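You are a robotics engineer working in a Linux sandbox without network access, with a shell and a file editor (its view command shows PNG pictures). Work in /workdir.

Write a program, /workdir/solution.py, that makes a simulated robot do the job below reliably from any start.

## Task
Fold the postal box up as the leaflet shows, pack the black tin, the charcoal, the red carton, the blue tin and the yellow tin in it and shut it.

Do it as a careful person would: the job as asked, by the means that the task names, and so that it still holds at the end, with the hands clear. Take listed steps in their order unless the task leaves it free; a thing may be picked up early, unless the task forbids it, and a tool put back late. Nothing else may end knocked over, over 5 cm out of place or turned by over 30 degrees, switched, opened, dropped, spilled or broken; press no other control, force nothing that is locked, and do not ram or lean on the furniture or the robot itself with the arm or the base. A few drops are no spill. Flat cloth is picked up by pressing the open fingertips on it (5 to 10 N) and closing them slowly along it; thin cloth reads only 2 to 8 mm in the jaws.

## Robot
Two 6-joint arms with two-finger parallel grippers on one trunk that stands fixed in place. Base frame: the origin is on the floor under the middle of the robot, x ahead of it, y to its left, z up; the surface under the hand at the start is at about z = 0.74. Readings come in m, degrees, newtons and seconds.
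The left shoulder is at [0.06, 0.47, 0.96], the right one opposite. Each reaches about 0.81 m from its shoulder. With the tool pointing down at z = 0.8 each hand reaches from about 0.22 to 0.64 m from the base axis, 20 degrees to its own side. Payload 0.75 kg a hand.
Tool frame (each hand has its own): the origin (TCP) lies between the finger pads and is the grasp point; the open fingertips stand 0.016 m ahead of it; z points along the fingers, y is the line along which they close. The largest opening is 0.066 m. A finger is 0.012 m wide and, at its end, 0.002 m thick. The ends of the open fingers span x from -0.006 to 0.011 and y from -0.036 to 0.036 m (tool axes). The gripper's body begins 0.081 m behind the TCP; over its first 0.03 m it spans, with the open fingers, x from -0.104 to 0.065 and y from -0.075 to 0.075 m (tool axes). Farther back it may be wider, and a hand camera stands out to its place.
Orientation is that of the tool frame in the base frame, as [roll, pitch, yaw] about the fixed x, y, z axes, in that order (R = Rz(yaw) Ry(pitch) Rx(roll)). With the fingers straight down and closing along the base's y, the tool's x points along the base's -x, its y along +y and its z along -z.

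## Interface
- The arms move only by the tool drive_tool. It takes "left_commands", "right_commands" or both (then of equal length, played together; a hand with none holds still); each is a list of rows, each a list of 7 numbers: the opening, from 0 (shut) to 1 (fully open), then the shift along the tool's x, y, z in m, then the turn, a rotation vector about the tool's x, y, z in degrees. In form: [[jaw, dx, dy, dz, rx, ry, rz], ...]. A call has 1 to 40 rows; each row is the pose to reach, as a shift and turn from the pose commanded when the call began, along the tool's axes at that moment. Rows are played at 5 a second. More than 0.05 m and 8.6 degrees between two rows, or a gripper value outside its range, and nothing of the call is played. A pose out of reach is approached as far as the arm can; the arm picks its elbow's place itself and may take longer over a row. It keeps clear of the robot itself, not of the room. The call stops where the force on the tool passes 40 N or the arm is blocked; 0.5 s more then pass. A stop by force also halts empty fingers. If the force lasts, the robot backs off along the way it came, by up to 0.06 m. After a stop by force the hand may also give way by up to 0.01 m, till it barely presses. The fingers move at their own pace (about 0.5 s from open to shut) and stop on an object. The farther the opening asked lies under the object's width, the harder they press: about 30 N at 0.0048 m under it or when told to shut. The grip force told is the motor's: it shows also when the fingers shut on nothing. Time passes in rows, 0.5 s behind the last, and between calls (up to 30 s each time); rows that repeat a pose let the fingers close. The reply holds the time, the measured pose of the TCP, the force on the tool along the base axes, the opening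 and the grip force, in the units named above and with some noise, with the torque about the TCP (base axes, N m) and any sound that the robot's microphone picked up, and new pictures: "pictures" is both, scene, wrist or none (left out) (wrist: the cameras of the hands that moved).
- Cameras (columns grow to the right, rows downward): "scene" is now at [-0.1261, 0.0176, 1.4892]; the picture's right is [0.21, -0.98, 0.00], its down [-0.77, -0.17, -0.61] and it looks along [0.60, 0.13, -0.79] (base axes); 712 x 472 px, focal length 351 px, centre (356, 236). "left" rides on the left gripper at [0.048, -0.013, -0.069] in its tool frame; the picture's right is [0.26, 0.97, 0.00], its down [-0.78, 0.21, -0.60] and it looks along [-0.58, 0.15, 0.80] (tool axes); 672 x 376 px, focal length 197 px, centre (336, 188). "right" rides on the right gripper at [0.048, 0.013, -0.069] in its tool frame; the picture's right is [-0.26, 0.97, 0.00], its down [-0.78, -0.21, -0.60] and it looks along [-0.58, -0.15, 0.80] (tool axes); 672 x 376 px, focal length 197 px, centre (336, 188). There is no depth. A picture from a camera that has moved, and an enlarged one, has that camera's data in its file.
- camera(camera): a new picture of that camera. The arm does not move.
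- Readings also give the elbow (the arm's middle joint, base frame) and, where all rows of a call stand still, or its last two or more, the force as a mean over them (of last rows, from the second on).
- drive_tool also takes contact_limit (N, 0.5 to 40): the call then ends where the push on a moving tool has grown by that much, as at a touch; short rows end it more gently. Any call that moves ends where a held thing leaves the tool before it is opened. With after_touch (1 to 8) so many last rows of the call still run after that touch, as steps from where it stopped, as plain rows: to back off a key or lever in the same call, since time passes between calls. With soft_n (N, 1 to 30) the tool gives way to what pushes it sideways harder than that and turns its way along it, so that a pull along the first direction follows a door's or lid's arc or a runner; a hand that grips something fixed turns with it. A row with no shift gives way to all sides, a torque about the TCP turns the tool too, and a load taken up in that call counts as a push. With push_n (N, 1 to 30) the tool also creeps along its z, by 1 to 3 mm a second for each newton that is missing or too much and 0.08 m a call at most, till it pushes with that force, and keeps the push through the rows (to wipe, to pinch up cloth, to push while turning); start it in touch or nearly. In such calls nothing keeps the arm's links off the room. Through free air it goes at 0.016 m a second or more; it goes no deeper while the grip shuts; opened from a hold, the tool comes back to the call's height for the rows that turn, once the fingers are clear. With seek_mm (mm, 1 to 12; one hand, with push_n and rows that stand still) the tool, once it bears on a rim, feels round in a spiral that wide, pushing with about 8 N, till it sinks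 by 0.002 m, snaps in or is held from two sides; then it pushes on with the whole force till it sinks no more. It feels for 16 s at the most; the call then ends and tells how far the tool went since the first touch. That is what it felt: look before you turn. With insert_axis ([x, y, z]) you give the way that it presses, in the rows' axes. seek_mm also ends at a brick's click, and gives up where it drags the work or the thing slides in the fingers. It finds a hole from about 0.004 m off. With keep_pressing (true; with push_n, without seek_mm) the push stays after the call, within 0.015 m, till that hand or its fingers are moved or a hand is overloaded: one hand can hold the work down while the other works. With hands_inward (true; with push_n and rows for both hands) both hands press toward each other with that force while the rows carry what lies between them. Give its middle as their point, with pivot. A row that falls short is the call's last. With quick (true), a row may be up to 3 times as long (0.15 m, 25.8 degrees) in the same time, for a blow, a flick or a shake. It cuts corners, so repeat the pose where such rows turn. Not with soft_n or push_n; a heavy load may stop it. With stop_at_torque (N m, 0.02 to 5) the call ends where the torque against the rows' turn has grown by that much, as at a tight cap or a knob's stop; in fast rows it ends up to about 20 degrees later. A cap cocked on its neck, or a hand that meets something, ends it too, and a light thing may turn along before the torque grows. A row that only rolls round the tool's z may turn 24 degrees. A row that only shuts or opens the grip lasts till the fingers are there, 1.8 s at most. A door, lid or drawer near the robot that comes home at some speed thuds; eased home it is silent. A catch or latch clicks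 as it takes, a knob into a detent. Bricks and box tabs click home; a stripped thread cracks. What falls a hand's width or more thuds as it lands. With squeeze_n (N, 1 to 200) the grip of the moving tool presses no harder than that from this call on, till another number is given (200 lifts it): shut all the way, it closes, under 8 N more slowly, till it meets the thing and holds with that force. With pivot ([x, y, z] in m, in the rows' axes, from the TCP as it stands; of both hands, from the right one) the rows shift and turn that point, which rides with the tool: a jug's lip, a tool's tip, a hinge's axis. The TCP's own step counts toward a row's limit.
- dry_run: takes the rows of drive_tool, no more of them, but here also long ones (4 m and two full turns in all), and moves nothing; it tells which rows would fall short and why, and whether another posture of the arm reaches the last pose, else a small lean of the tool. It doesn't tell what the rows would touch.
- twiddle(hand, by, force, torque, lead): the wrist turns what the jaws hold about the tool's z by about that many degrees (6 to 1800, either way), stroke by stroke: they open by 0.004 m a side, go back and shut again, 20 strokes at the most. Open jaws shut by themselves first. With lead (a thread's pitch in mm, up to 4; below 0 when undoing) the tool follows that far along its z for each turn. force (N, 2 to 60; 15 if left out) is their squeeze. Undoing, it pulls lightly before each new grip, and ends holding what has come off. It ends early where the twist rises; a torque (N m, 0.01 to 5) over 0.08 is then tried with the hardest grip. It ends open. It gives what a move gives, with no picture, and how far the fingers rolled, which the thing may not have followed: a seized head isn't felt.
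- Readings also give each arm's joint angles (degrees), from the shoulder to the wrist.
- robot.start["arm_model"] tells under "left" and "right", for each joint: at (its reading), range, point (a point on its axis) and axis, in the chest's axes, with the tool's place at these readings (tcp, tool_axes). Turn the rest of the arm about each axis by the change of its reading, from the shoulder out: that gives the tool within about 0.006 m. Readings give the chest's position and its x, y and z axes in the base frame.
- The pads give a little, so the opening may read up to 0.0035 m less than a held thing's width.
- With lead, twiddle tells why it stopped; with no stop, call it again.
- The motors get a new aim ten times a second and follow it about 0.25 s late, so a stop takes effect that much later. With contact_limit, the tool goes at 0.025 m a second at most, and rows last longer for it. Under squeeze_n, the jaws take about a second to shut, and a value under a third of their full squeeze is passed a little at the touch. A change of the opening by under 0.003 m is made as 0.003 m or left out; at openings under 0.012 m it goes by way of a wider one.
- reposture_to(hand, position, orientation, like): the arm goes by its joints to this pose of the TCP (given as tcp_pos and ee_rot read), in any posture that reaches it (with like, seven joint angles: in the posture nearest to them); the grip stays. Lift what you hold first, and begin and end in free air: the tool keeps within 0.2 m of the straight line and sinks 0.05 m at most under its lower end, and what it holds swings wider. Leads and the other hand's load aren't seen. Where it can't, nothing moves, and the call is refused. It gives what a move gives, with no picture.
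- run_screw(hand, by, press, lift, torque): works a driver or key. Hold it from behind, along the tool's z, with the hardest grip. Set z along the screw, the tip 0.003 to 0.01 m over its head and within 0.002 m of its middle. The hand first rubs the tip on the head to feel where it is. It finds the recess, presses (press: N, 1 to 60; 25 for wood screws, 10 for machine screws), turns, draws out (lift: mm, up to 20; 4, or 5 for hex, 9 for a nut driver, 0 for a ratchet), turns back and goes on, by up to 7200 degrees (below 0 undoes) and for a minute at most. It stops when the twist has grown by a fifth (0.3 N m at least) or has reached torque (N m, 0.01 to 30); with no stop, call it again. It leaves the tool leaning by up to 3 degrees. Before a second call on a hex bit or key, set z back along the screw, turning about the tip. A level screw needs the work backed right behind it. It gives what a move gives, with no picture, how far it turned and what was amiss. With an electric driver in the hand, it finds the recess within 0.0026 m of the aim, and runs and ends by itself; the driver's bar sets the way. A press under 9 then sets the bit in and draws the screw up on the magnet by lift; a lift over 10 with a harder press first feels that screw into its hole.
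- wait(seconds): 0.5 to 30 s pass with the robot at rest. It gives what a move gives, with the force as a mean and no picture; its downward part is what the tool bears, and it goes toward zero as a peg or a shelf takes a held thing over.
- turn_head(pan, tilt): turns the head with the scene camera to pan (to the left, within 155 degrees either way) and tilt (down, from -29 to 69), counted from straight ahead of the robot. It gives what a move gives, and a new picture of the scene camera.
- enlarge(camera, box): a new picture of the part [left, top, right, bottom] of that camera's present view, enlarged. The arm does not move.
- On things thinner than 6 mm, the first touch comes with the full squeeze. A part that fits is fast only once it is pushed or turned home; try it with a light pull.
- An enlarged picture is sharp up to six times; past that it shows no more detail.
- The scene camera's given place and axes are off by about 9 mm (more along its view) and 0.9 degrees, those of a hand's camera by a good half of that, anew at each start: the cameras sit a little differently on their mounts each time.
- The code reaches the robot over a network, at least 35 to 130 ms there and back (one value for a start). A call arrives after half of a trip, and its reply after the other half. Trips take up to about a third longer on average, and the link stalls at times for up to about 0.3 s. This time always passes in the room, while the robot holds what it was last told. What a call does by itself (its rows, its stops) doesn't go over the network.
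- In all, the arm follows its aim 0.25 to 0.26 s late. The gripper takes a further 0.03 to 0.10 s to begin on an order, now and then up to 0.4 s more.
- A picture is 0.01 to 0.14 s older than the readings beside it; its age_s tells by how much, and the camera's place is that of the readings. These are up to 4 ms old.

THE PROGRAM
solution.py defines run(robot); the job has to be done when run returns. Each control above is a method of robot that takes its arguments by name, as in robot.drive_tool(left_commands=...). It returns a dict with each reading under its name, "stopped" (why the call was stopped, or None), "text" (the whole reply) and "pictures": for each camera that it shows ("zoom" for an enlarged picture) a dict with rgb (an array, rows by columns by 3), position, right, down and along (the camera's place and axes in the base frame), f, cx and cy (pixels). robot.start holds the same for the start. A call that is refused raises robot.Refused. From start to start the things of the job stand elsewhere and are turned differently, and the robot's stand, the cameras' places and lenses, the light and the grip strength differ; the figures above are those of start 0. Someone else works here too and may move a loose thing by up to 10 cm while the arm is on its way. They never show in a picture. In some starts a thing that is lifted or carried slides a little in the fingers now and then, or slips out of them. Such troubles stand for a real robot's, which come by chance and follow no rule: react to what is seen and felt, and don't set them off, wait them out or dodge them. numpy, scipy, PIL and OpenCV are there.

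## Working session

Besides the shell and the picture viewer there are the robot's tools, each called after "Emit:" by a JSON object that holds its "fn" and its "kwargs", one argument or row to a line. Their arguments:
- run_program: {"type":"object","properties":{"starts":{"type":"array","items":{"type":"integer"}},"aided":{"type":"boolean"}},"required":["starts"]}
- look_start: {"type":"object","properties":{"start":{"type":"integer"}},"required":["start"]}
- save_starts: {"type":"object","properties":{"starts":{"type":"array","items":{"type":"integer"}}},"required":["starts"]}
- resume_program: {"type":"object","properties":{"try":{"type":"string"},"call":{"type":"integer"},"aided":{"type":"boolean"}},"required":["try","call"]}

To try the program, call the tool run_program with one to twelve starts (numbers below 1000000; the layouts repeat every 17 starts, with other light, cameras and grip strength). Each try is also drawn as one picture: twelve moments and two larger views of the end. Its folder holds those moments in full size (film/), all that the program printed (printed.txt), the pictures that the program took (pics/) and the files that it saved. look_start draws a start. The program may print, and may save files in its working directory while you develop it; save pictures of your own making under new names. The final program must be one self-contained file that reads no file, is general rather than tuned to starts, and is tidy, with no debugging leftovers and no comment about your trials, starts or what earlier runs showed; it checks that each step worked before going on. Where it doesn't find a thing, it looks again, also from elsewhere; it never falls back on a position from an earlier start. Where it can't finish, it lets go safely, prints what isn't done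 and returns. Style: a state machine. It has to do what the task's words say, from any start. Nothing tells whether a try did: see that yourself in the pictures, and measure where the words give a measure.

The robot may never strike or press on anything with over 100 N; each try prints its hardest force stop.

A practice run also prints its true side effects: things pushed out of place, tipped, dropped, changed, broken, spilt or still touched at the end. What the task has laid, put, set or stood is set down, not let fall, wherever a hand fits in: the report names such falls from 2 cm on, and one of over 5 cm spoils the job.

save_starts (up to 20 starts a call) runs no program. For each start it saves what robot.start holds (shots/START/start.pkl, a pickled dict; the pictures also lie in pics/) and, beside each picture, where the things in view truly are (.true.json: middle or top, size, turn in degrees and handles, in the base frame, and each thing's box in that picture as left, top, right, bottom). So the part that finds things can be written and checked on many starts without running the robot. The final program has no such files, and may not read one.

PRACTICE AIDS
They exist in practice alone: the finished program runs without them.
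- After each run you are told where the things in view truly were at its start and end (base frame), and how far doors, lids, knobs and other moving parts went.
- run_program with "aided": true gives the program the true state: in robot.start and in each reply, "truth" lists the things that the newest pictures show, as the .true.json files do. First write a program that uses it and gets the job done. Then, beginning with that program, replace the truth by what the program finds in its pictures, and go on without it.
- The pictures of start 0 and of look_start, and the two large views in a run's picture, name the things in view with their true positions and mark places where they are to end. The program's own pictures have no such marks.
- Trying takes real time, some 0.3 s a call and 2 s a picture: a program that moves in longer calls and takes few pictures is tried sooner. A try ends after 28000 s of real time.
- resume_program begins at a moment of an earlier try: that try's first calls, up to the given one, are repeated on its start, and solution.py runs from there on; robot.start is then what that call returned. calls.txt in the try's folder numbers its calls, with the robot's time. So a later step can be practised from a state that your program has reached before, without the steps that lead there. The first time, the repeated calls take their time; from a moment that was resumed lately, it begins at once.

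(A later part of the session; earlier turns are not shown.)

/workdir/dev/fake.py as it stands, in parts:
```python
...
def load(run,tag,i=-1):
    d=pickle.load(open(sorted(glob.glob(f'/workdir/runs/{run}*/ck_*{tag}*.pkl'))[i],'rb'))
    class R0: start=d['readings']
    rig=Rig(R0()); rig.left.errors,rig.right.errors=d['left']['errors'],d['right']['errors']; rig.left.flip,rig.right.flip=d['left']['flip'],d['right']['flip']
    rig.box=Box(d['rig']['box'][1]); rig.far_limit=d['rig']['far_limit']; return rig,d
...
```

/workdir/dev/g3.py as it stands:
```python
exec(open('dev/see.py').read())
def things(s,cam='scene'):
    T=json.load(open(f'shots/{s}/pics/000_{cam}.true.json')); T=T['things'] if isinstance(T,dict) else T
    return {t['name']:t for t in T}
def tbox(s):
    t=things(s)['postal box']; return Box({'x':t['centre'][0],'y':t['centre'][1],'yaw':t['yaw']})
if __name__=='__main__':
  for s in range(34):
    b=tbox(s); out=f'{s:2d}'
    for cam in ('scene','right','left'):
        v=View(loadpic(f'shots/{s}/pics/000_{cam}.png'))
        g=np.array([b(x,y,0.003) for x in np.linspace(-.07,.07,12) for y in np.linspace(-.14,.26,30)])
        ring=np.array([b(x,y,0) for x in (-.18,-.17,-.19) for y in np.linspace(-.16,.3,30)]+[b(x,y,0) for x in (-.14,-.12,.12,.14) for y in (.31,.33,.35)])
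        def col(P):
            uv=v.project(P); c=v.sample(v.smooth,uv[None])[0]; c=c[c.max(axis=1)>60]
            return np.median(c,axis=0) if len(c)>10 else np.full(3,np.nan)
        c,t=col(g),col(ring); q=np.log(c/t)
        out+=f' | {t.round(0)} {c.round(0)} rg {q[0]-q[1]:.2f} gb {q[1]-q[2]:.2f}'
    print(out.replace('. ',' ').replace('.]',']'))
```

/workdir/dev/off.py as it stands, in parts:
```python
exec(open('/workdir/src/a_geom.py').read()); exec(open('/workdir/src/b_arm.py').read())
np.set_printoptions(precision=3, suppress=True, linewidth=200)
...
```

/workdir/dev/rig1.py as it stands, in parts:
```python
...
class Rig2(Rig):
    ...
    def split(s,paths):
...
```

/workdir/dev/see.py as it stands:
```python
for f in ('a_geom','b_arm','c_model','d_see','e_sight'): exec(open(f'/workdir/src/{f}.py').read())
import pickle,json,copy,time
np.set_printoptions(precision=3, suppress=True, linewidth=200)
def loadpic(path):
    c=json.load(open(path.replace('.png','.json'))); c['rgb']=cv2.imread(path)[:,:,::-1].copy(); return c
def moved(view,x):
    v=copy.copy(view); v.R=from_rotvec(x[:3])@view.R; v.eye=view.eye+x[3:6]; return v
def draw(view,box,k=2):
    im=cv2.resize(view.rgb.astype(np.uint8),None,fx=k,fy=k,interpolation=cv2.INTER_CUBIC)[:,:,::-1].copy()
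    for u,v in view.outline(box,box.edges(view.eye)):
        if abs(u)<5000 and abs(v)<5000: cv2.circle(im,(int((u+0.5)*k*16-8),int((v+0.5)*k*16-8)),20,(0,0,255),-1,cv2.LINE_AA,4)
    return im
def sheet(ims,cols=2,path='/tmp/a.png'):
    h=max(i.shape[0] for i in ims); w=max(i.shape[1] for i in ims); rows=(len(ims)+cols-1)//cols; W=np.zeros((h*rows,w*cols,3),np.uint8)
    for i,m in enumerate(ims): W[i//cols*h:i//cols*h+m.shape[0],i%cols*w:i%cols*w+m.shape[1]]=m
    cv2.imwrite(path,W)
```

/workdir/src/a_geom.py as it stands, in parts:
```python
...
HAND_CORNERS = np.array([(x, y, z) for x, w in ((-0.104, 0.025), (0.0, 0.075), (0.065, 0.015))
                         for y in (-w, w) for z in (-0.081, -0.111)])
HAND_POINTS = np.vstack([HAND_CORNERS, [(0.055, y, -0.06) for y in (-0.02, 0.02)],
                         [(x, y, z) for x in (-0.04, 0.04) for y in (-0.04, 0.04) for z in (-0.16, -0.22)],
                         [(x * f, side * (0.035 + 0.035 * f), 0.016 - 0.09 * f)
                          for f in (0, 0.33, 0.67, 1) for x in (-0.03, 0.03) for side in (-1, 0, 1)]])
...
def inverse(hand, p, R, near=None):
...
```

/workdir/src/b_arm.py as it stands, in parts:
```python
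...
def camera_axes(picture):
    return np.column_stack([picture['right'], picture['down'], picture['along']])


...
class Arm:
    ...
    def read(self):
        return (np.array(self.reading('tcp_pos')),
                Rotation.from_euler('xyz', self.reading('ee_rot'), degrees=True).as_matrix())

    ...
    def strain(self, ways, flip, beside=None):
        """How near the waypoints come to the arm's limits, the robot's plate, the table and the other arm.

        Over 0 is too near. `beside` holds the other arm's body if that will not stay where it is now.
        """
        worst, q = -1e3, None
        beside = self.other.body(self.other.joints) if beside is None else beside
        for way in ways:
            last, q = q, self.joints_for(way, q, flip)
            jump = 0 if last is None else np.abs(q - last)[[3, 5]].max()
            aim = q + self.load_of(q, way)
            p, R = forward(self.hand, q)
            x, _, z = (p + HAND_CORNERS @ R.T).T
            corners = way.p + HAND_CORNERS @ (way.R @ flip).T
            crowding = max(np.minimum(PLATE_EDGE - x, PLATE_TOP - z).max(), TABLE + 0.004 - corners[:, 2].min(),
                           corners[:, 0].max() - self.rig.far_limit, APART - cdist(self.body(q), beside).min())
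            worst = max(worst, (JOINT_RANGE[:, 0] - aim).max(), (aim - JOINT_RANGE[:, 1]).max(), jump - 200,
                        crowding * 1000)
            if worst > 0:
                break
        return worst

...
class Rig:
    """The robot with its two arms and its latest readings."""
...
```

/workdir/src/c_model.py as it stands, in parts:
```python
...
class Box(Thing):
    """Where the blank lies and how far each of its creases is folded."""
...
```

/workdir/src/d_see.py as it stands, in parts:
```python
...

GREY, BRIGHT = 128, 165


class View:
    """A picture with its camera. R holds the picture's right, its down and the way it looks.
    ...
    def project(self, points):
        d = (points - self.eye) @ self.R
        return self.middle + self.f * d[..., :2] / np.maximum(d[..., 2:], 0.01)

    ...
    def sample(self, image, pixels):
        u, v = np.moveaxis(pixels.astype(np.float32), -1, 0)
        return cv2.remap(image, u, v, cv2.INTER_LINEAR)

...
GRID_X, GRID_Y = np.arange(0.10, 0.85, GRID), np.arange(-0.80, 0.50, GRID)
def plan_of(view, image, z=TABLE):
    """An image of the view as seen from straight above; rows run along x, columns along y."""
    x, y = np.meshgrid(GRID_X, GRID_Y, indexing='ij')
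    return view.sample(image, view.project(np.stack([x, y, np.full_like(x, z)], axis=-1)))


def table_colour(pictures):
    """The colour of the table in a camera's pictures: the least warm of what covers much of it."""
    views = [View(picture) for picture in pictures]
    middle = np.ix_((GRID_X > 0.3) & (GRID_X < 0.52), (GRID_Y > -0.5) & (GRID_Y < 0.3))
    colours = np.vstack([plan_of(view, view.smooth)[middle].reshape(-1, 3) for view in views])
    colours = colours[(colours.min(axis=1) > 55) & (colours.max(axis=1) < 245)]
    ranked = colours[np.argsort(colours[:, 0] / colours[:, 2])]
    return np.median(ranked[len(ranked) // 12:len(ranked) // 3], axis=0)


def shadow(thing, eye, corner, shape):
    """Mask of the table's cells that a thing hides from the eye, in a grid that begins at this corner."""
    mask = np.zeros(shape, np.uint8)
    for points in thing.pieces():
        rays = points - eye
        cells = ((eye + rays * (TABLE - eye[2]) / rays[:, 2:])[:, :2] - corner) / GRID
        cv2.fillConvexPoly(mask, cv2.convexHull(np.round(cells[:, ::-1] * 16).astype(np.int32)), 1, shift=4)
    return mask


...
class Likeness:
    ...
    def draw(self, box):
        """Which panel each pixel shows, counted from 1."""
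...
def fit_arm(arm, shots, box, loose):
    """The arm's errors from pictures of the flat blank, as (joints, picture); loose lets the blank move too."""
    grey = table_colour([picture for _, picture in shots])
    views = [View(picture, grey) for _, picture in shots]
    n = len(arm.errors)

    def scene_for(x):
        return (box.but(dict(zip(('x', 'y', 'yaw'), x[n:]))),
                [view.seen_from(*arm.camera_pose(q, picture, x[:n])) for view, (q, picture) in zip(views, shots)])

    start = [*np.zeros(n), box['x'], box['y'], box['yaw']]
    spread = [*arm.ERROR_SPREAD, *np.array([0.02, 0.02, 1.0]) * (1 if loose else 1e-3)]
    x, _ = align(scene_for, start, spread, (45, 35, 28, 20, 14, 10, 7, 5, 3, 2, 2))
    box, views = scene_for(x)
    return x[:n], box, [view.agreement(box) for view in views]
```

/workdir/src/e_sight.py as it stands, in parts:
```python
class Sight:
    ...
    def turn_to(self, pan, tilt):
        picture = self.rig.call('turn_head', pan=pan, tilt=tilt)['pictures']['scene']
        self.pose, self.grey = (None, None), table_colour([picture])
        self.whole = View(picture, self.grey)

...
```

Emit:
{"fn": "run_program", "kwargs": {
  "starts": [25,32,22,28,9],
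  "aided": true
}}

```text
start 25: the program ran to its end; ended at 87 s after 93 calls; force stops 0; side effects: none; picture: runs/069_start25/film.png
truly, at the start (base frame, m): postal box middle [0.499, -0.282, 0.741], turned -158.0 degrees; black tin middle [0.599, 0.057, 0.758], turned -83.0 degrees; postal box inside top [0.5, -0.283, 0.743], turned -158.0 degrees; charcoal middle [0.524, 0.058, 0.758], turned -91.0 degrees; red carton middle [0.459, 0.058, 0.757], turned -97.0 degrees; blue tin middle [0.394, 0.094, 0.758], turned -90.0 degrees; yellow tin middle [0.364, 0.024, 0.758], turned -90.0 degrees; postal box right front ear middle [0.347, -0.227, 0.741], turned to -0.0 degrees (shut 90.0, open 0.0); postal box right side middle [0.387, -0.327, 0.741], turned to 0.0 degrees (shut 90.0, open 0.0); postal box front wall middle [0.459, -0.184, 0.741], turned to -0.0 degrees (shut 90.0, open 0.0); postal box wall top middle [0.449, -0.158, 0.741], turned to -0.0 degrees (shut 90.0, open 0.0); postal box inner wall middle [0.439, -0.133, 0.741], turned to 0.0 degrees (shut 90.0, open 0.0); order board middle [0.479, 0.058, 0.744], turned -90.0 degrees; postal box right back ear middle [0.427, -0.425, 0.741], turned to 0.0 degrees (shut 90.0, open 0.0); top rail middle [0.4, 0.25, 0.746], turned -90.0 degrees; postal box back wall middle [0.539, -0.38, 0.741], turned to -0.0 degrees (shut 90.0, open 0.0)
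truly, at the end (base frame, m): postal box middle [0.499, -0.282, 0.741], turned -158.0 degrees; black tin middle [0.599, 0.057, 0.758], turned -83.0 degrees; postal box inside top [0.5, -0.283, 0.743], turned -158.0 degrees; charcoal middle [0.524, 0.058, 0.758], turned -91.0 degrees; red carton middle [0.459, 0.058, 0.757], turned -97.0 degrees; blue tin middle [0.394, 0.094, 0.758], turned -90.0 degrees; yellow tin middle [0.364, 0.024, 0.758], turned -90.0 degrees; wing nut middle [0.385, 0.442, 0.749], turned -90.0 degrees; ledge peg middle [0.383, 0.39, 0.747], turned -90.0 degrees; wing nut middle [0.385, 0.508, 0.749], turned -90.0 degrees; ledge peg middle [0.383, 0.56, 0.747], turned -90.0 degrees; postal box right lid wing middle [0.475, -0.517, 0.741], turned to 0.0 degrees (shut 90.0, open 0.0); picture clamp middle [0.388, 0.633, 0.749], turned -90.0 degrees; postal box right back ear middle [0.427, -0.425, 0.741], turned to 0.0 degrees (shut 90.0, open 0.0); top rail middle [0.4, 0.25, 0.746], turned -90.0 degrees; weighted easel sole middle [0.535, 0.475, 0.754], turned -90.0 degrees
truly, parts that move: postal box right front ear turns from 90 (shut) to 0 (open) degrees: -0 at the start, -0 to -0 on the way, -0 at the end; postal box right side turns from 90 (shut) to 0 (open) degrees: 0 at the start, 0 to 0 on the way, 0 at the end; postal box front wall turns from 90 (shut) to 0 (open) degrees: -0 at the start, -0 to -0 on the way, -0 at the end; postal box wall top turns from 90 (shut) to 0 (open) degrees: -0 at the start, -0 to -0 on the way, -0 at the end; postal box inner wall turns from 90 (shut) to 0 (open) degrees: 0 at the start, 0 to 0 on the way, 0 at the end; postal box right back ear turns from 90 (shut) to 0 (open) degrees: 0 at the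 start, 0 to 0 on the way, 0 at the end; postal box back wall turns from 90 (shut) to 0 (open) degrees: -0 at the start, -0 to -0 on the way, -0 at the end; postal box right lid wing turns from 90 (shut) to 0 (open) degrees: 0 at the start, 0 to 0 on the way, 0 at the end
[5] survey t=5.5 true [0.499, -0.282] -158, est [ 0.482 -0.258] -158.3
agree [0.84 0.72 0.92 0.84 0.91 0.83 0.86 0.89 0.93 0.93 0.95 0.81 0.9  0.92]
[51] survey t=46.8 true [0.499, -0.282] -158, est [ 0.493 -0.28 ] -158.0
agree [0.91 0.86 0.7  0.8  0.81 0.8  0.75 0.74 0.77 0.7  0.81 0.86]
[91] survey t=84.6 true [0.499, -0.282] -158, est [ 0.493 -0.28 ] -158.0

start 32: the program ran to its end; ended at 46 s after 50 calls; force stops 0; side effects: none; picture: runs/069_start32/film.png
truly, at the start (base frame, m): postal box middle [0.428, -0.114, 0.741], turned 179.0 degrees; black tin middle [0.551, 0.138, 0.758], turned -85.0 degrees; postal box inside top [0.428, -0.115, 0.743], turned 179.0 degrees; charcoal middle [0.476, 0.141, 0.758], turned -92.0 degrees; red carton middle [0.411, 0.143, 0.757], turned -99.0 degrees; blue tin middle [0.347, 0.181, 0.758], turned -92.0 degrees; yellow tin middle [0.315, 0.112, 0.758], turned -92.0 degrees; postal box right side middle [0.307, -0.111, 0.741], turned to 0.0 degrees (shut 90.0, open 0.0); postal box right back ear middle [0.305, -0.216, 0.741], turned to 0.0 degrees (shut 90.0, open 0.0); postal box back wall middle [0.425, -0.219, 0.741], turned to -0.0 degrees (shut 90.0, open 0.0); postal box right front ear middle [0.309, -0.004, 0.741], turned to -0.0 degrees (shut 90.0, open 0.0); picture clamp middle [0.338, 0.733, 0.749], turned -90.0 degrees; postal box front wall middle [0.43, -0.008, 0.741], turned to -0.0 degrees (shut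 90.0, open 0.0); mast knob middle [0.307, 0.815, 0.748], turned -90.0 degrees; ledge peg middle [0.333, 0.66, 0.747], turned -90.0 degrees; postal box wall top middle [0.43, 0.019, 0.741], turned to -0.0 degrees (shut 90.0, open 0.0)
truly, at the end (base frame, m): postal box middle [0.428, -0.114, 0.741], turned 179.0 degrees; black tin middle [0.551, 0.138, 0.758], turned -85.0 degrees; postal box inside top [0.428, -0.115, 0.743], turned 179.0 degrees; charcoal middle [0.476, 0.141, 0.758], turned -92.0 degrees; red carton middle [0.411, 0.143, 0.757], turned -99.0 degrees; blue tin middle [0.347, 0.181, 0.758], turned -92.0 degrees; yellow tin middle [0.315, 0.112, 0.758], turned -92.0 degrees; ledge peg middle [0.333, 0.49, 0.747], turned -90.0 degrees; wing nut middle [0.335, 0.542, 0.749], turned -90.0 degrees; top rail middle [0.35, 0.35, 0.746], turned -90.0 degrees; folded yellow painting shirt middle [0.46, -0.625, 0.771], turned -89.0 degrees; wing nut middle [0.335, 0.608, 0.749], turned -90.0 degrees; folded yellow painting shirt middle [0.47, -0.62, 0.75], turned -91.0 degrees; easel foot middle [0.5, 0.42, 0.766], turned -90.0 degrees; ledge peg middle [0.333, 0.66, 0.747], turned -90.0 degrees; postal box lid flap middle [0.421, -0.416, 0.741], turned to 0.0 degrees (shut 90.0, open 0.0)
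truly, parts that move: postal box right side turns from 90 (shut) to 0 (open) degrees: 0 at the start, 0 to 0 on the way, 0 at the end; postal box right back ear turns from 90 (shut) to 0 (open) degrees: 0 at the start, 0 to 0 on the way, 0 at the end; postal box back wall turns from 90 (shut) to 0 (open) degrees: -0 at the start, -0 to -0 on the way, -0 at the end; postal box right front ear turns from 90 (shut) to 0 (open) degrees: -0 at the start, -0 to -0 on the way, -0 at the end; postal box front wall turns from 90 (shut) to 0 (open) degrees: -0 at the start, -0 to -0 on the way, -0 at the end; postal box wall top turns from 90 (shut) to 0 (open) degrees: -0 at the start, -0 to -0 on the way, -0 at the end; postal box lid flap turns from 90 (shut) to 0 (open) degrees: 0 at the start, 0 to 0 on the way, 0 at the end; postal box left back ear turns from 90 (shut) to 0 (open) degrees: 0 at the start, 0 to 0 on the way, 0 at the end
[5] survey t=5.4 true [0.428, -0.114] 179, est [ 0.409 -0.104] 178.4
agree [0.08 0.1  0.02 0.11 0.06 0.05 0.08 0.03 0.02 0.02 0.09 0.   0.06 0.11]
FAILED Setback("the right hand's pictures do not agree") ['run:1772', 'run:1783', 'calibrate:1037']

start 22: the program ran to its end; ended at 45 s after 50 calls; force stops 0; side effects: none; picture: runs/069_start22/film.png
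truly, at the start (base frame, m): postal box middle [0.385, -0.185, 0.741], turned 172.0 degrees; black tin middle [0.53, 0.088, 0.758], turned -81.0 degrees; postal box inside top [0.385, -0.186, 0.743], turned 172.0 degrees; charcoal middle [0.455, 0.085, 0.758], turned -88.0 degrees; red carton middle [0.39, 0.083, 0.757], turned -95.0 degrees; blue tin middle [0.324, 0.116, 0.758], turned -88.0 degrees; yellow tin middle [0.296, 0.045, 0.758], turned -88.0 degrees; picture ledge middle [0.455, 0.222, 0.748], turned 0.0 degrees; order board middle [0.41, 0.083, 0.744], turned -88.0 degrees; top rail middle [0.3, 0.3, 0.746], turned -90.0 degrees; easel upright middle [0.456, 0.313, 0.749], turned -90.0 degrees; easel foot middle [0.45, 0.37, 0.766], turned -90.0 degrees; postal box back wall middle [0.371, -0.29, 0.741], turned to -0.0 degrees (shut 90.0, open 0.0); postal box right side middle [0.265, -0.169, 0.741], turned to 0.0 degrees (shut 90.0, open 0.0); postal box front wall middle [0.399, -0.08, 0.741], turned to -0.0 degrees (shut 90.0, open 0.0); postal box left side middle [0.505, -0.201, 0.741], turned to 0.0 degrees (shut 90.0, open 0.0)
truly, at the end (base frame, m): postal box middle [0.385, -0.185, 0.741], turned 172.0 degrees; black tin middle [0.53, 0.088, 0.758], turned -81.0 degrees; postal box inside top [0.385, -0.186, 0.743], turned 172.0 degrees; charcoal middle [0.455, 0.085, 0.758], turned -88.0 degrees; red carton middle [0.39, 0.083, 0.757], turned -95.0 degrees; blue tin middle [0.324, 0.116, 0.758], turned -88.0 degrees; yellow tin middle [0.296, 0.045, 0.758], turned -88.0 degrees; ledge peg middle [0.284, 0.44, 0.747], turned -90.0 degrees; wing nut middle [0.285, 0.492, 0.749], turned -90.0 degrees; wing nut middle [0.285, 0.558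, 0.749], turned -90.0 degrees; postal box lid flap middle [0.345, -0.484, 0.741], turned to 0.0 degrees (shut 90.0, open 0.0); folded yellow painting shirt middle [0.41, -0.675, 0.771], turned -89.0 degrees; top rail middle [0.3, 0.3, 0.746], turned -90.0 degrees; folded yellow painting shirt middle [0.42, -0.671, 0.75], turned -91.0 degrees; ledge peg middle [0.284, 0.61, 0.747], turned -90.0 degrees; weighted easel sole middle [0.435, 0.525, 0.754], turned -90.0 degrees
truly, parts that move: postal box back wall turns from 90 (shut) to 0 (open) degrees: -0 at the start, -0 to -0 on the way, -0 at the end; postal box right side turns from 90 (shut) to 0 (open) degrees: 0 at the start, 0 to 0 on the way, 0 at the end; postal box front wall turns from 90 (shut) to 0 (open) degrees: -0 at the start, -0 to -0 on the way, -0 at the end; postal box left side turns from 90 (shut) to 0 (open) degrees: 0 at the start, 0 to 0 on the way, 0 at the end; postal box lid flap turns from 90 (shut) to 0 (open) degrees: 0 at the start, 0 to 0 on the way, 0 at the end; postal box left back ear turns from 90 (shut) to 0 (open) degrees: 0 at the start, 0 to 0 on the way, 0 at the end; postal box left lid wing turns from 90 (shut) to 0 (open) degrees: 0 at the start, 0 to 0 on the way, 0 at the end; postal box lid turns from 90 (shut) to 0 (open) degrees: 0 at the start, 0 to 0 on the way, 0 at the end
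[5] survey t=4.8 true [0.385, -0.185] 172, est [ 0.384 -0.17 ] 172.4
agree [0.18 0.22 0.42 0.19 0.16 0.19 0.03 0.23 0.21 0.33 0.19 0.15 0.12 0.09]
FAILED Setback("the right hand's pictures do not agree") ['run:1772', 'run:1783', 'calibrate:1037']

start 28: the program ran to its end; ended at 91 s after 97 calls; force stops 0; side effects: none; picture: runs/069_start28/film.png
truly, at the start (base frame, m): postal box middle [0.351, -0.198, 0.741], turned 154.0 degrees; black tin middle [0.517, 0.104, 0.758], turned -81.0 degrees; postal box inside top [0.351, -0.2, 0.743], turned 154.0 degrees; charcoal middle [0.442, 0.102, 0.758], turned -88.0 degrees; red carton middle [0.377, 0.099, 0.757], turned -95.0 degrees; blue tin middle [0.311, 0.133, 0.758], turned -88.0 degrees; yellow tin middle [0.283, 0.062, 0.758], turned -88.0 degrees; order board middle [0.397, 0.1, 0.744], turned -88.0 degrees; picture ledge middle [0.455, 0.222, 0.748], turned 0.0 degrees; top rail middle [0.3, 0.3, 0.746], turned -90.0 degrees; postal box right front ear middle [0.291, -0.049, 0.741], turned to -0.0 degrees (shut 90.0, open 0.0); postal box inner wall middle [0.422, -0.055, 0.741], turned to -0.0 degrees (shut 90.0, open 0.0); easel upright middle [0.456, 0.313, 0.749], turned -90.0 degrees; postal box right side middle [0.243, -0.145, 0.741], turned to 0.0 degrees (shut 90.0, open 0.0); postal box wall top middle [0.41, -0.079, 0.741], turned to -0.0 degrees (shut 90.0, open 0.0); postal box front wall middle [0.398, -0.103, 0.741], turned to -0.0 degrees (shut 90.0, open 0.0)
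truly, at the end (base frame, m): postal box middle [0.351, -0.198, 0.741], turned 154.0 degrees; black tin middle [0.517, 0.104, 0.758], turned -81.0 degrees; postal box inside top [0.351, -0.2, 0.743], turned 154.0 degrees; charcoal middle [0.442, 0.102, 0.758], turned -88.0 degrees; red carton middle [0.377, 0.099, 0.757], turned -95.0 degrees; blue tin middle [0.311, 0.133, 0.758], turned -88.0 degrees; yellow tin middle [0.283, 0.062, 0.758], turned -88.0 degrees; ledge peg middle [0.284, 0.44, 0.747], turned -90.0 degrees; wing nut middle [0.285, 0.492, 0.749], turned -90.0 degrees; wing nut middle [0.285, 0.558, 0.749], turned -90.0 degrees; folded yellow painting shirt middle [0.41, -0.675, 0.771], turned -89.0 degrees; postal box lid flap middle [0.218, -0.47, 0.741], turned to 0.0 degrees (shut 90.0, open 0.0); top rail middle [0.3, 0.3, 0.746], turned -90.0 degrees; folded yellow painting shirt middle [0.42, -0.671, 0.75], turned -91.0 degrees; weighted easel sole middle [0.435, 0.525, 0.754], turned -90.0 degrees; ledge peg middle [0.284, 0.61, 0.747], turned -90.0 degrees
truly, parts that move: postal box right front ear turns from 90 (shut) to 0 (open) degrees: -0 at the start, -0 to -0 on the way, -0 at the end; postal box inner wall turns from 90 (shut) to 0 (open) degrees: -0 at the start, -0 to -0 on the way, -0 at the end; postal box right side turns from 90 (shut) to 0 (open) degrees: 0 at the start, 0 to 0 on the way, 0 at the end; postal box wall top turns from 90 (shut) to 0 (open) degrees: -0 at the start, -0 to -0 on the way, -0 at the end; postal box front wall turns from 90 (shut) to 0 (open) degrees: -0 at the start, -0 to -0 on the way, -0 at the end; postal box lid flap turns from 90 (shut) to 0 (open) degrees: 0 at the start, 0 to 0 on the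 way, 0 at the end; postal box left front ear turns from 90 (shut) to 0 (open) degrees: -0 at the start, -0 to -0 on the way, -0 at the end; postal box left side turns from 90 (shut) to 0 (open) degrees: 0 at the start, 0 to 0 on the way, 0 at the end
[5] survey t=5.6 true [0.351, -0.198] 154, est [ 0.377 -0.187] 154.7
REFUSED [ 0.1999 -0.2381  0.8496] [ 0.0474  0.0489 -0.9977] [-0.4657 -0.8825 -0.0654] [ 59.5851  -2.4418 137.7614  -1.4098  40.8928  -1.5259]
agree [0.9  0.63 0.89 0.89 0.9  0.89 0.86 0.86 0.87 0.84 0.88 0.92 0.91]
[51] survey t=49.0 true [0.351, -0.198] 154, est [ 0.358 -0.209] 152.8
agree [0.96 0.91 0.94 0.92 0.97 0.94 0.88 0.95 0.91 0.93 0.96 0.88]
[91] survey t=88.6 true [0.351, -0.198] 154, est [ 0.358 -0.209] 152.8

start 9: the program ran to its end; ended at 90 s after 97 calls; force stops 0; side effects: none; picture: runs/069_start9/film.png
truly, at the start (base frame, m): postal box middle [0.359, -0.235, 0.741], turned 161.0 degrees; black tin middle [0.529, 0.053, 0.758], turned -78.0 degrees; postal box inside top [0.358, -0.236, 0.743], turned 161.0 degrees; charcoal middle [0.454, 0.047, 0.758], turned -86.0 degrees; red carton middle [0.389, 0.041, 0.757], turned -92.0 degrees; blue tin middle [0.322, 0.072, 0.758], turned -85.0 degrees; yellow tin middle [0.298, -0.001, 0.758], turned -85.0 degrees; postal box back wall middle [0.324, -0.335, 0.741], turned to -0.0 degrees (shut 90.0, open 0.0); postal box left side middle [0.473, -0.274, 0.741], turned to 0.0 degrees (shut 90.0, open 0.0); postal box left back ear middle [0.438, -0.373, 0.741], turned to 0.0 degrees (shut 90.0, open 0.0); postal box right side middle [0.244, -0.195, 0.741], turned to 0.0 degrees (shut 90.0, open 0.0); postal box right back ear middle [0.21, -0.295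, 0.741], turned to 0.0 degrees (shut 90.0, open 0.0); postal box front wall middle [0.393, -0.135, 0.741], turned to -0.0 degrees (shut 90.0, open 0.0); postal box lid middle [0.291, -0.429, 0.741], turned to -0.0 degrees (shut 90.0, open 0.0); postal box wall top middle [0.402, -0.109, 0.741], turned to -0.0 degrees (shut 90.0, open 0.0); postal box left front ear middle [0.508, -0.173, 0.741], turned to -0.0 degrees (shut 90.0, open 0.0)
truly, at the end (base frame, m): postal box middle [0.359, -0.235, 0.741], turned 161.0 degrees; black tin middle [0.529, 0.053, 0.758], turned -78.0 degrees; postal box inside top [0.358, -0.236, 0.743], turned 161.0 degrees; charcoal middle [0.454, 0.047, 0.758], turned -86.0 degrees; red carton middle [0.389, 0.041, 0.757], turned -92.0 degrees; blue tin middle [0.322, 0.072, 0.758], turned -85.0 degrees; yellow tin middle [0.323, 0.017, 0.758], turned -88.0 degrees; wing nut middle [0.285, 0.442, 0.749], turned -90.0 degrees; wing nut middle [0.285, 0.508, 0.749], turned -90.0 degrees; ledge peg middle [0.284, 0.39, 0.747], turned -90.0 degrees; postal box lid flap middle [0.259, -0.52, 0.741], turned to 0.0 degrees (shut 90.0, open 0.0); ledge peg middle [0.284, 0.56, 0.747], turned -90.0 degrees; weighted easel sole middle [0.435, 0.475, 0.754], turned -90.0 degrees; postal box lid middle [0.291, -0.429, 0.741], turned to -0.0 degrees (shut 90.0, open 0.0); postal box left lid wing middle [0.394, -0.469, 0.741], turned to 0.0 degrees (shut 90.0, open 0.0); folded yellow painting shirt middle [0.41, -0.725, 0.771], turned -89.0 degrees
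truly, parts that move: postal box back wall turns from 90 (shut) to 0 (open) degrees: -0 at the start, -0 to -0 on the way, -0 at the end; postal box left side turns from 90 (shut) to 0 (open) degrees: 0 at the start, 0 to 0 on the way, 0 at the end; postal box left back ear turns from 90 (shut) to 0 (open) degrees: 0 at the start, 0 to 0 on the way, 0 at the end; postal box right side turns from 90 (shut) to 0 (open) degrees: 0 at the start, 0 to 0 on the way, 0 at the end; postal box right back ear turns from 90 (shut) to 0 (open) degrees: 0 at the start, 0 to 0 on the way, 0 at the end; postal box front wall turns from 90 (shut) to 0 (open) degrees: -0 at the start, -0 to -0 on the way, -0 at the end; postal box lid turns from 90 (shut) to 0 (open) degrees: -0 at the start, -0 to -0 on the way, -0 at the end; postal box wall top turns from 90 (shut) to 0 (open) degrees: -0 at the start, -0 to -0 on the way, -0 at the end
[5] survey t=5.6 true [0.359, -0.235] 161, est [ 0.341 -0.226] 160.4
REFUSED [ 0.1696 -0.2947  0.8496] [ 0.0474  0.0489 -0.9977] [-0.4657 -0.8825 -0.0654] [ 58.8319 -13.8644 150.075   -1.3584  39.9892  -2.3025]
REFUSED [ 0.196  -0.2343  0.8381] [ 0.1349 -0.0714 -0.9883] [-0.9136  0.3772 -0.152 ] [ 66.4328   2.1796 135.5476 -12.7381  43.6524  98.2703]
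agree [0.83 0.88 0.9  0.81 0.94 0.84 0.8  0.79 0.77 0.8  0.84 0.8 ]
[50] survey t=49.8 true [0.359, -0.235] 161, est [ 0.344 -0.234] 161.2
agree [0.08 0.06 0.1  0.01 0.07 0.03 0.05 0.09 0.05 0.11 0.24 0.06]
FAILED Setback("the left hand's pictures do not agree") ['run:1772', 'run:1784', 'calibrate:1037']
```

```bash
cd /workdir && cat > dev/c2.py <<'E'
__name__='x'; exec(open('dev/g3.py').read())
import glob
def shots_of(run,s,hand):
    st=pickle.load(open(f'shots/{s}/start.pkl','rb'))
    class R0: start=st
    rig=Rig(R0()); arm=getattr(rig,hand); p0,R0_=arm.read(); c=st['pictures'][hand]
    Rm=R0_.T@camera_axes(c); pm=R0_.T@(np.array(c['position'])-p0); out=[]
    for f in sorted(glob.glob(f'runs/{run}_start{s}/pics/*_{hand}.png')):
        pic=loadpic(f); R=camera_axes(pic)@Rm.T; p=np.array(pic['position'])-R@pm
        if p[2]<0.93: out.append((inverse(hand,p,Rotation.from_matrix(R).as_matrix()),pic))
    return arm,out
CASES=[('069',32,'right',(.409,-.104,178.4)),('069',22,'right',(.384,-.17,172.4)),('069',9,'left',(.344,-.234,161.2)),('069',9,'right',(.341,-.226,160.4)),
 ('069',25,'right',(.482,-.258,-158.3)),('069',25,'left',(.493,-.28,-158)),('069',28,'right',(.377,-.187,154.7)),('069',28,'left',(.358,-.209,152.8))]
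E
cat > dev/c3.py <<'E'
exec(open('dev/c2.py').read())
ims=[]
for run,s,hand,b in CASES[:3]:
    arm,sh=shots_of(run,s,hand); box=Box(dict(zip(('x','y','yaw'),b))); grey=table_colour([p for _,p in sh]); print(s,len(sh),grey)
    for q,p in sh[1:10:4]:
        v=View(p,grey); v.rgb[v.mask>0]*=(1,1,.6); v.rgb=v.rgb.clip(0,255); ims.append(draw(v,box,0.7))
sheet(ims,3)
E
python3 dev/c3.py
```

```text
32 14 [220.383 191.21  151.01 ]
22 14 [171.487 130.034  90.513]
9 12 [206.377 165.887 122.701]
```

View /tmp/a.png

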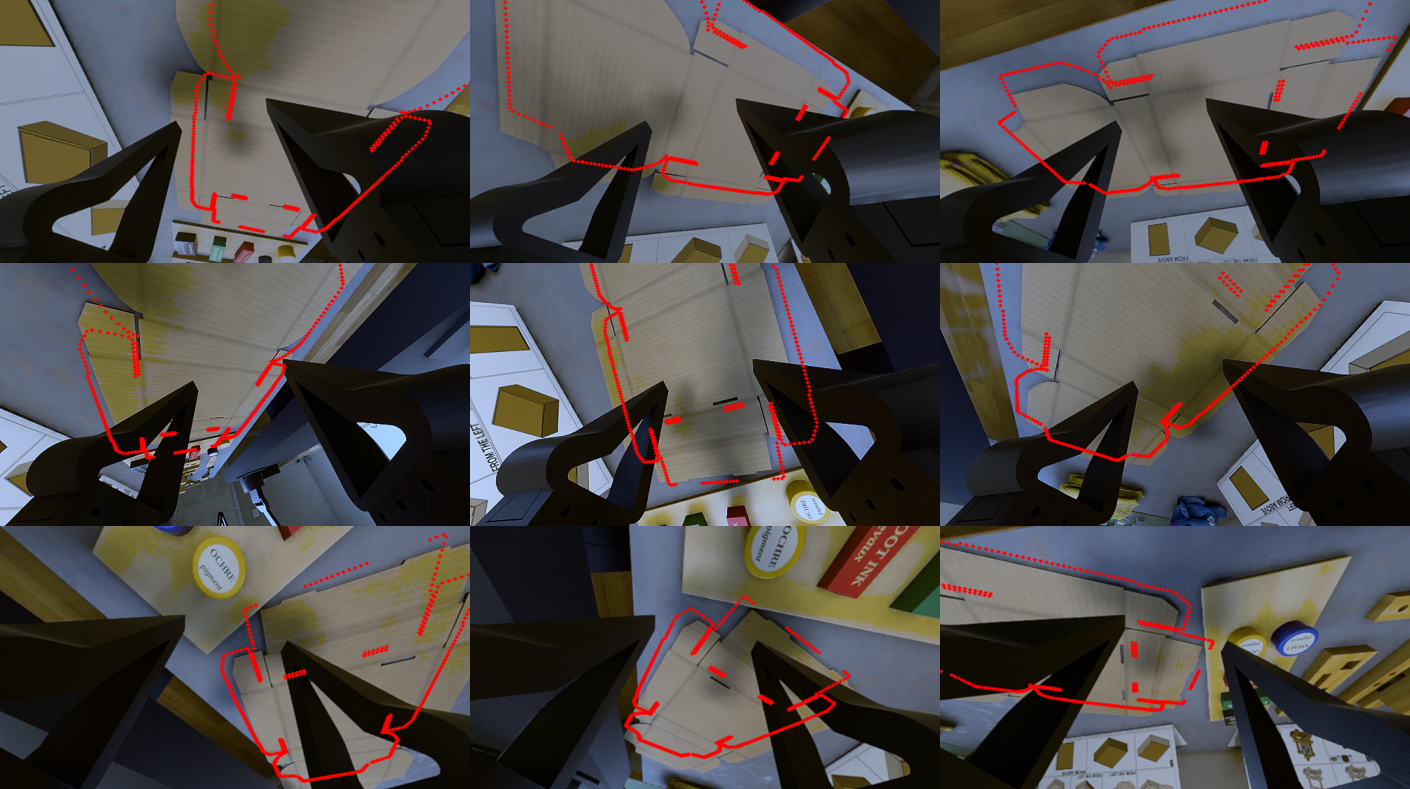

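```bash
cd /workdir && python3 - <<'E'
p='src/d_see.py'; s=open(p).read()
old=s[s.index('def table_colour'):s.index('def shadow(')]
new='''def table_colour(picture):
    """The colour of the table in a wide picture: the least warm of what covers much of it."""
    view = View(picture)
    colours = plan_of(view, view.smooth)[np.ix_((GRID_X > 0.3) & (GRID_X < 0.52), (GRID_Y > -0.5) & (GRID_Y < 0.3))]
    colours = colours[(colours.min(axis=2) > 55) & (colours.max(axis=2) < 245)]
    ranked = colours[np.argsort(colours[:, 0] / colours[:, 2])]
    return np.median(ranked[len(ranked) // 20:len(ranked) // 4], axis=0) if len(ranked) > 100 else GREY


def card_colour(pictures, box):
    """The colour of the flat blank in close pictures of it."""
    spots = np.array([[box(x, y) for x in np.linspace(-0.07, 0.07, 10) for y in np.linspace(-0.14, 0.26, 30)]])
    colours = np.vstack([view.sample(view.smooth, view.project(spots))[0] for view in map(View, pictures)])
    return np.median(colours[colours.min(axis=1) > 55], axis=0)


'''
s=s.replace(old,new)
s=s.replace("    grey = table_colour([picture for _, picture in shots])\n","    grey = card_colour([picture for _, picture in shots], box) / CARD_ON_TABLE\n")
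s=s.replace("GREY, BRIGHT = 128, 165\n","GREY, BRIGHT = 128, 165\nCARD_ON_TABLE = np.array([1.48, 1.27, 0.98])\n")
open(p,'w').write(s)
p='src/e_sight.py'; s=open(p).read()
s=s.replace("table_colour([picture])","table_colour(picture)")
open(p,'w').write(s)
p='src/b_arm.py'; s=open(p).read()
s=s.replace("x, _, z = (p + HAND_CORNERS @ R.T).T","x, _, z = (p + HAND_POINTS @ R.T).T")
open(p,'w').write(s)
E
cat > dev/c3.py <<'E'
exec(open('dev/c2.py').read())
for run,s,hand,b in CASES:
    arm,sh=shots_of(run,s,hand); box=Box(dict(zip(('x','y','yaw'),b))); t0=time.time()
    e,bb,ag=fit_arm(arm,sh,box,hand=='right'); print(s,hand,np.round(ag,2),e[:6].round(1),(bb.centre-tbox(s).centre).round(3),round(time.time()-t0,1))
E
python3 dev/c3.py
```

```text
32 right [0.88 0.88 0.89 0.91 0.96 0.91 0.84 0.94 0.86 0.94 0.91 0.86 0.93 0.92] [-0.  -0.2  0.2 -0.2  2.   0.5] [-0.012 -0.002  0.   ] 1.8
22 right [0.96 0.92 0.94 0.9  0.97 0.95 0.92 0.94 0.95 0.97 0.93 0.93 0.95 0.95] [-0.2  0.1 -0.   3.3  0.  -2.4] [-0.007  0.006  0.   ] 1.8
9 left [0.84 0.91 0.76 0.91 0.82 0.9  0.83 0.86 0.84 0.87 0.88 0.9 ] [-0.1 -0.2 -0.2 -0.6  4.   1.5] [-0.015  0.001  0.   ] 1.6
9 right [0.84 0.87 0.95 0.91 0.94 0.85 0.89 0.86 0.89 0.94 0.94 0.88] [-0.2 -0.1  0.6  1.3  1.8  1. ] [-0.015  0.001  0.   ] 1.6
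25 right [0.87 0.69 0.94 0.87 0.92 0.81 0.88 0.89 0.89 0.93 0.89 0.85 0.92 0.95] [ 0.1 -0.3 -0.6 -0.2  0.7  0.6] [-0.006  0.002  0.   ] 2.0
25 left [0.91 0.9  0.76 0.84 0.87 0.85 0.79 0.8  0.82 0.77 0.86 0.89] [-0.1  0.1 -0.8  0.3  0.8  3.5] [-0.006  0.002  0.   ] 1.8
28 right [0.92 0.59 0.9  0.9  0.92 0.9  0.87 0.88 0.87 0.85 0.85 0.91 0.92] [ 0.7  0.7  0.  -6.  -0.7  1.7] [ 0.007 -0.011  0.   ] 1.8
28 left [0.95 0.92 0.95 0.92 0.95 0.9  0.84 0.93 0.91 0.94 0.92 0.88] [-0.3  0.6  0.1  4.3 -0.2 -1.3] [ 0.007 -0.011  0.   ] 1.7
```

```bash
cd /workdir && cat > dev/g5.py <<'E'
__name__='x'; exec(open('dev/g3.py').read())
def data(run,s):
    d=pickle.load(open(f'runs/{run}_start{s}/goods.pkl','rb')); vs=d['views']
    for k,p,e,R in vs: p.update(position=e,right=R[:,0],down=R[:,1],along=R[:,2])
    w=table_colour(vs[0][1]); return d,View(vs[0][1],w),View(vs[1][1],w)
SETS=[('067',2),('067',8),('067',13),('069',25),('069',28)]
E
cat > dev/g6.py <<'E'
exec(open('dev/g5.py').read())
ims=[]
for run,s in (SETS[0],SETS[3],SETS[4]):
    d,w,z=data(run,s); c=z.project(np.array(d['T']['red carton']['centre'])+(0.02,0,0)); k=z.f/1150
    def crop(a): return cv2.resize(cv2.copyMakeBorder(a,300,300,300,300,0)[int(c[1]+300-200*k):int(c[1]+300+180*k),int(c[0]+300-110*k):int(c[0]+300+110*k)],(220,380),interpolation=cv2.INTER_CUBIC)
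    r,g,b=cv2.split(z.smooth+6)
    ims.append(crop((z.rgb*1.2).clip(0,255).astype(np.uint8)[:,:,::-1].copy()))
    for f in (np.log(g/b)*300,np.log(r/g)*400+60,(g-b)*3,(g-b-(r-g))*4+60,np.maximum(r,b)*1.5): ims.append(crop(cv2.applyColorMap(f.clip(0,255).astype(np.uint8),cv2.COLORMAP_JET)))
sheet(ims,6)
E
python3 dev/g6.py
```

```text
(no output)
```

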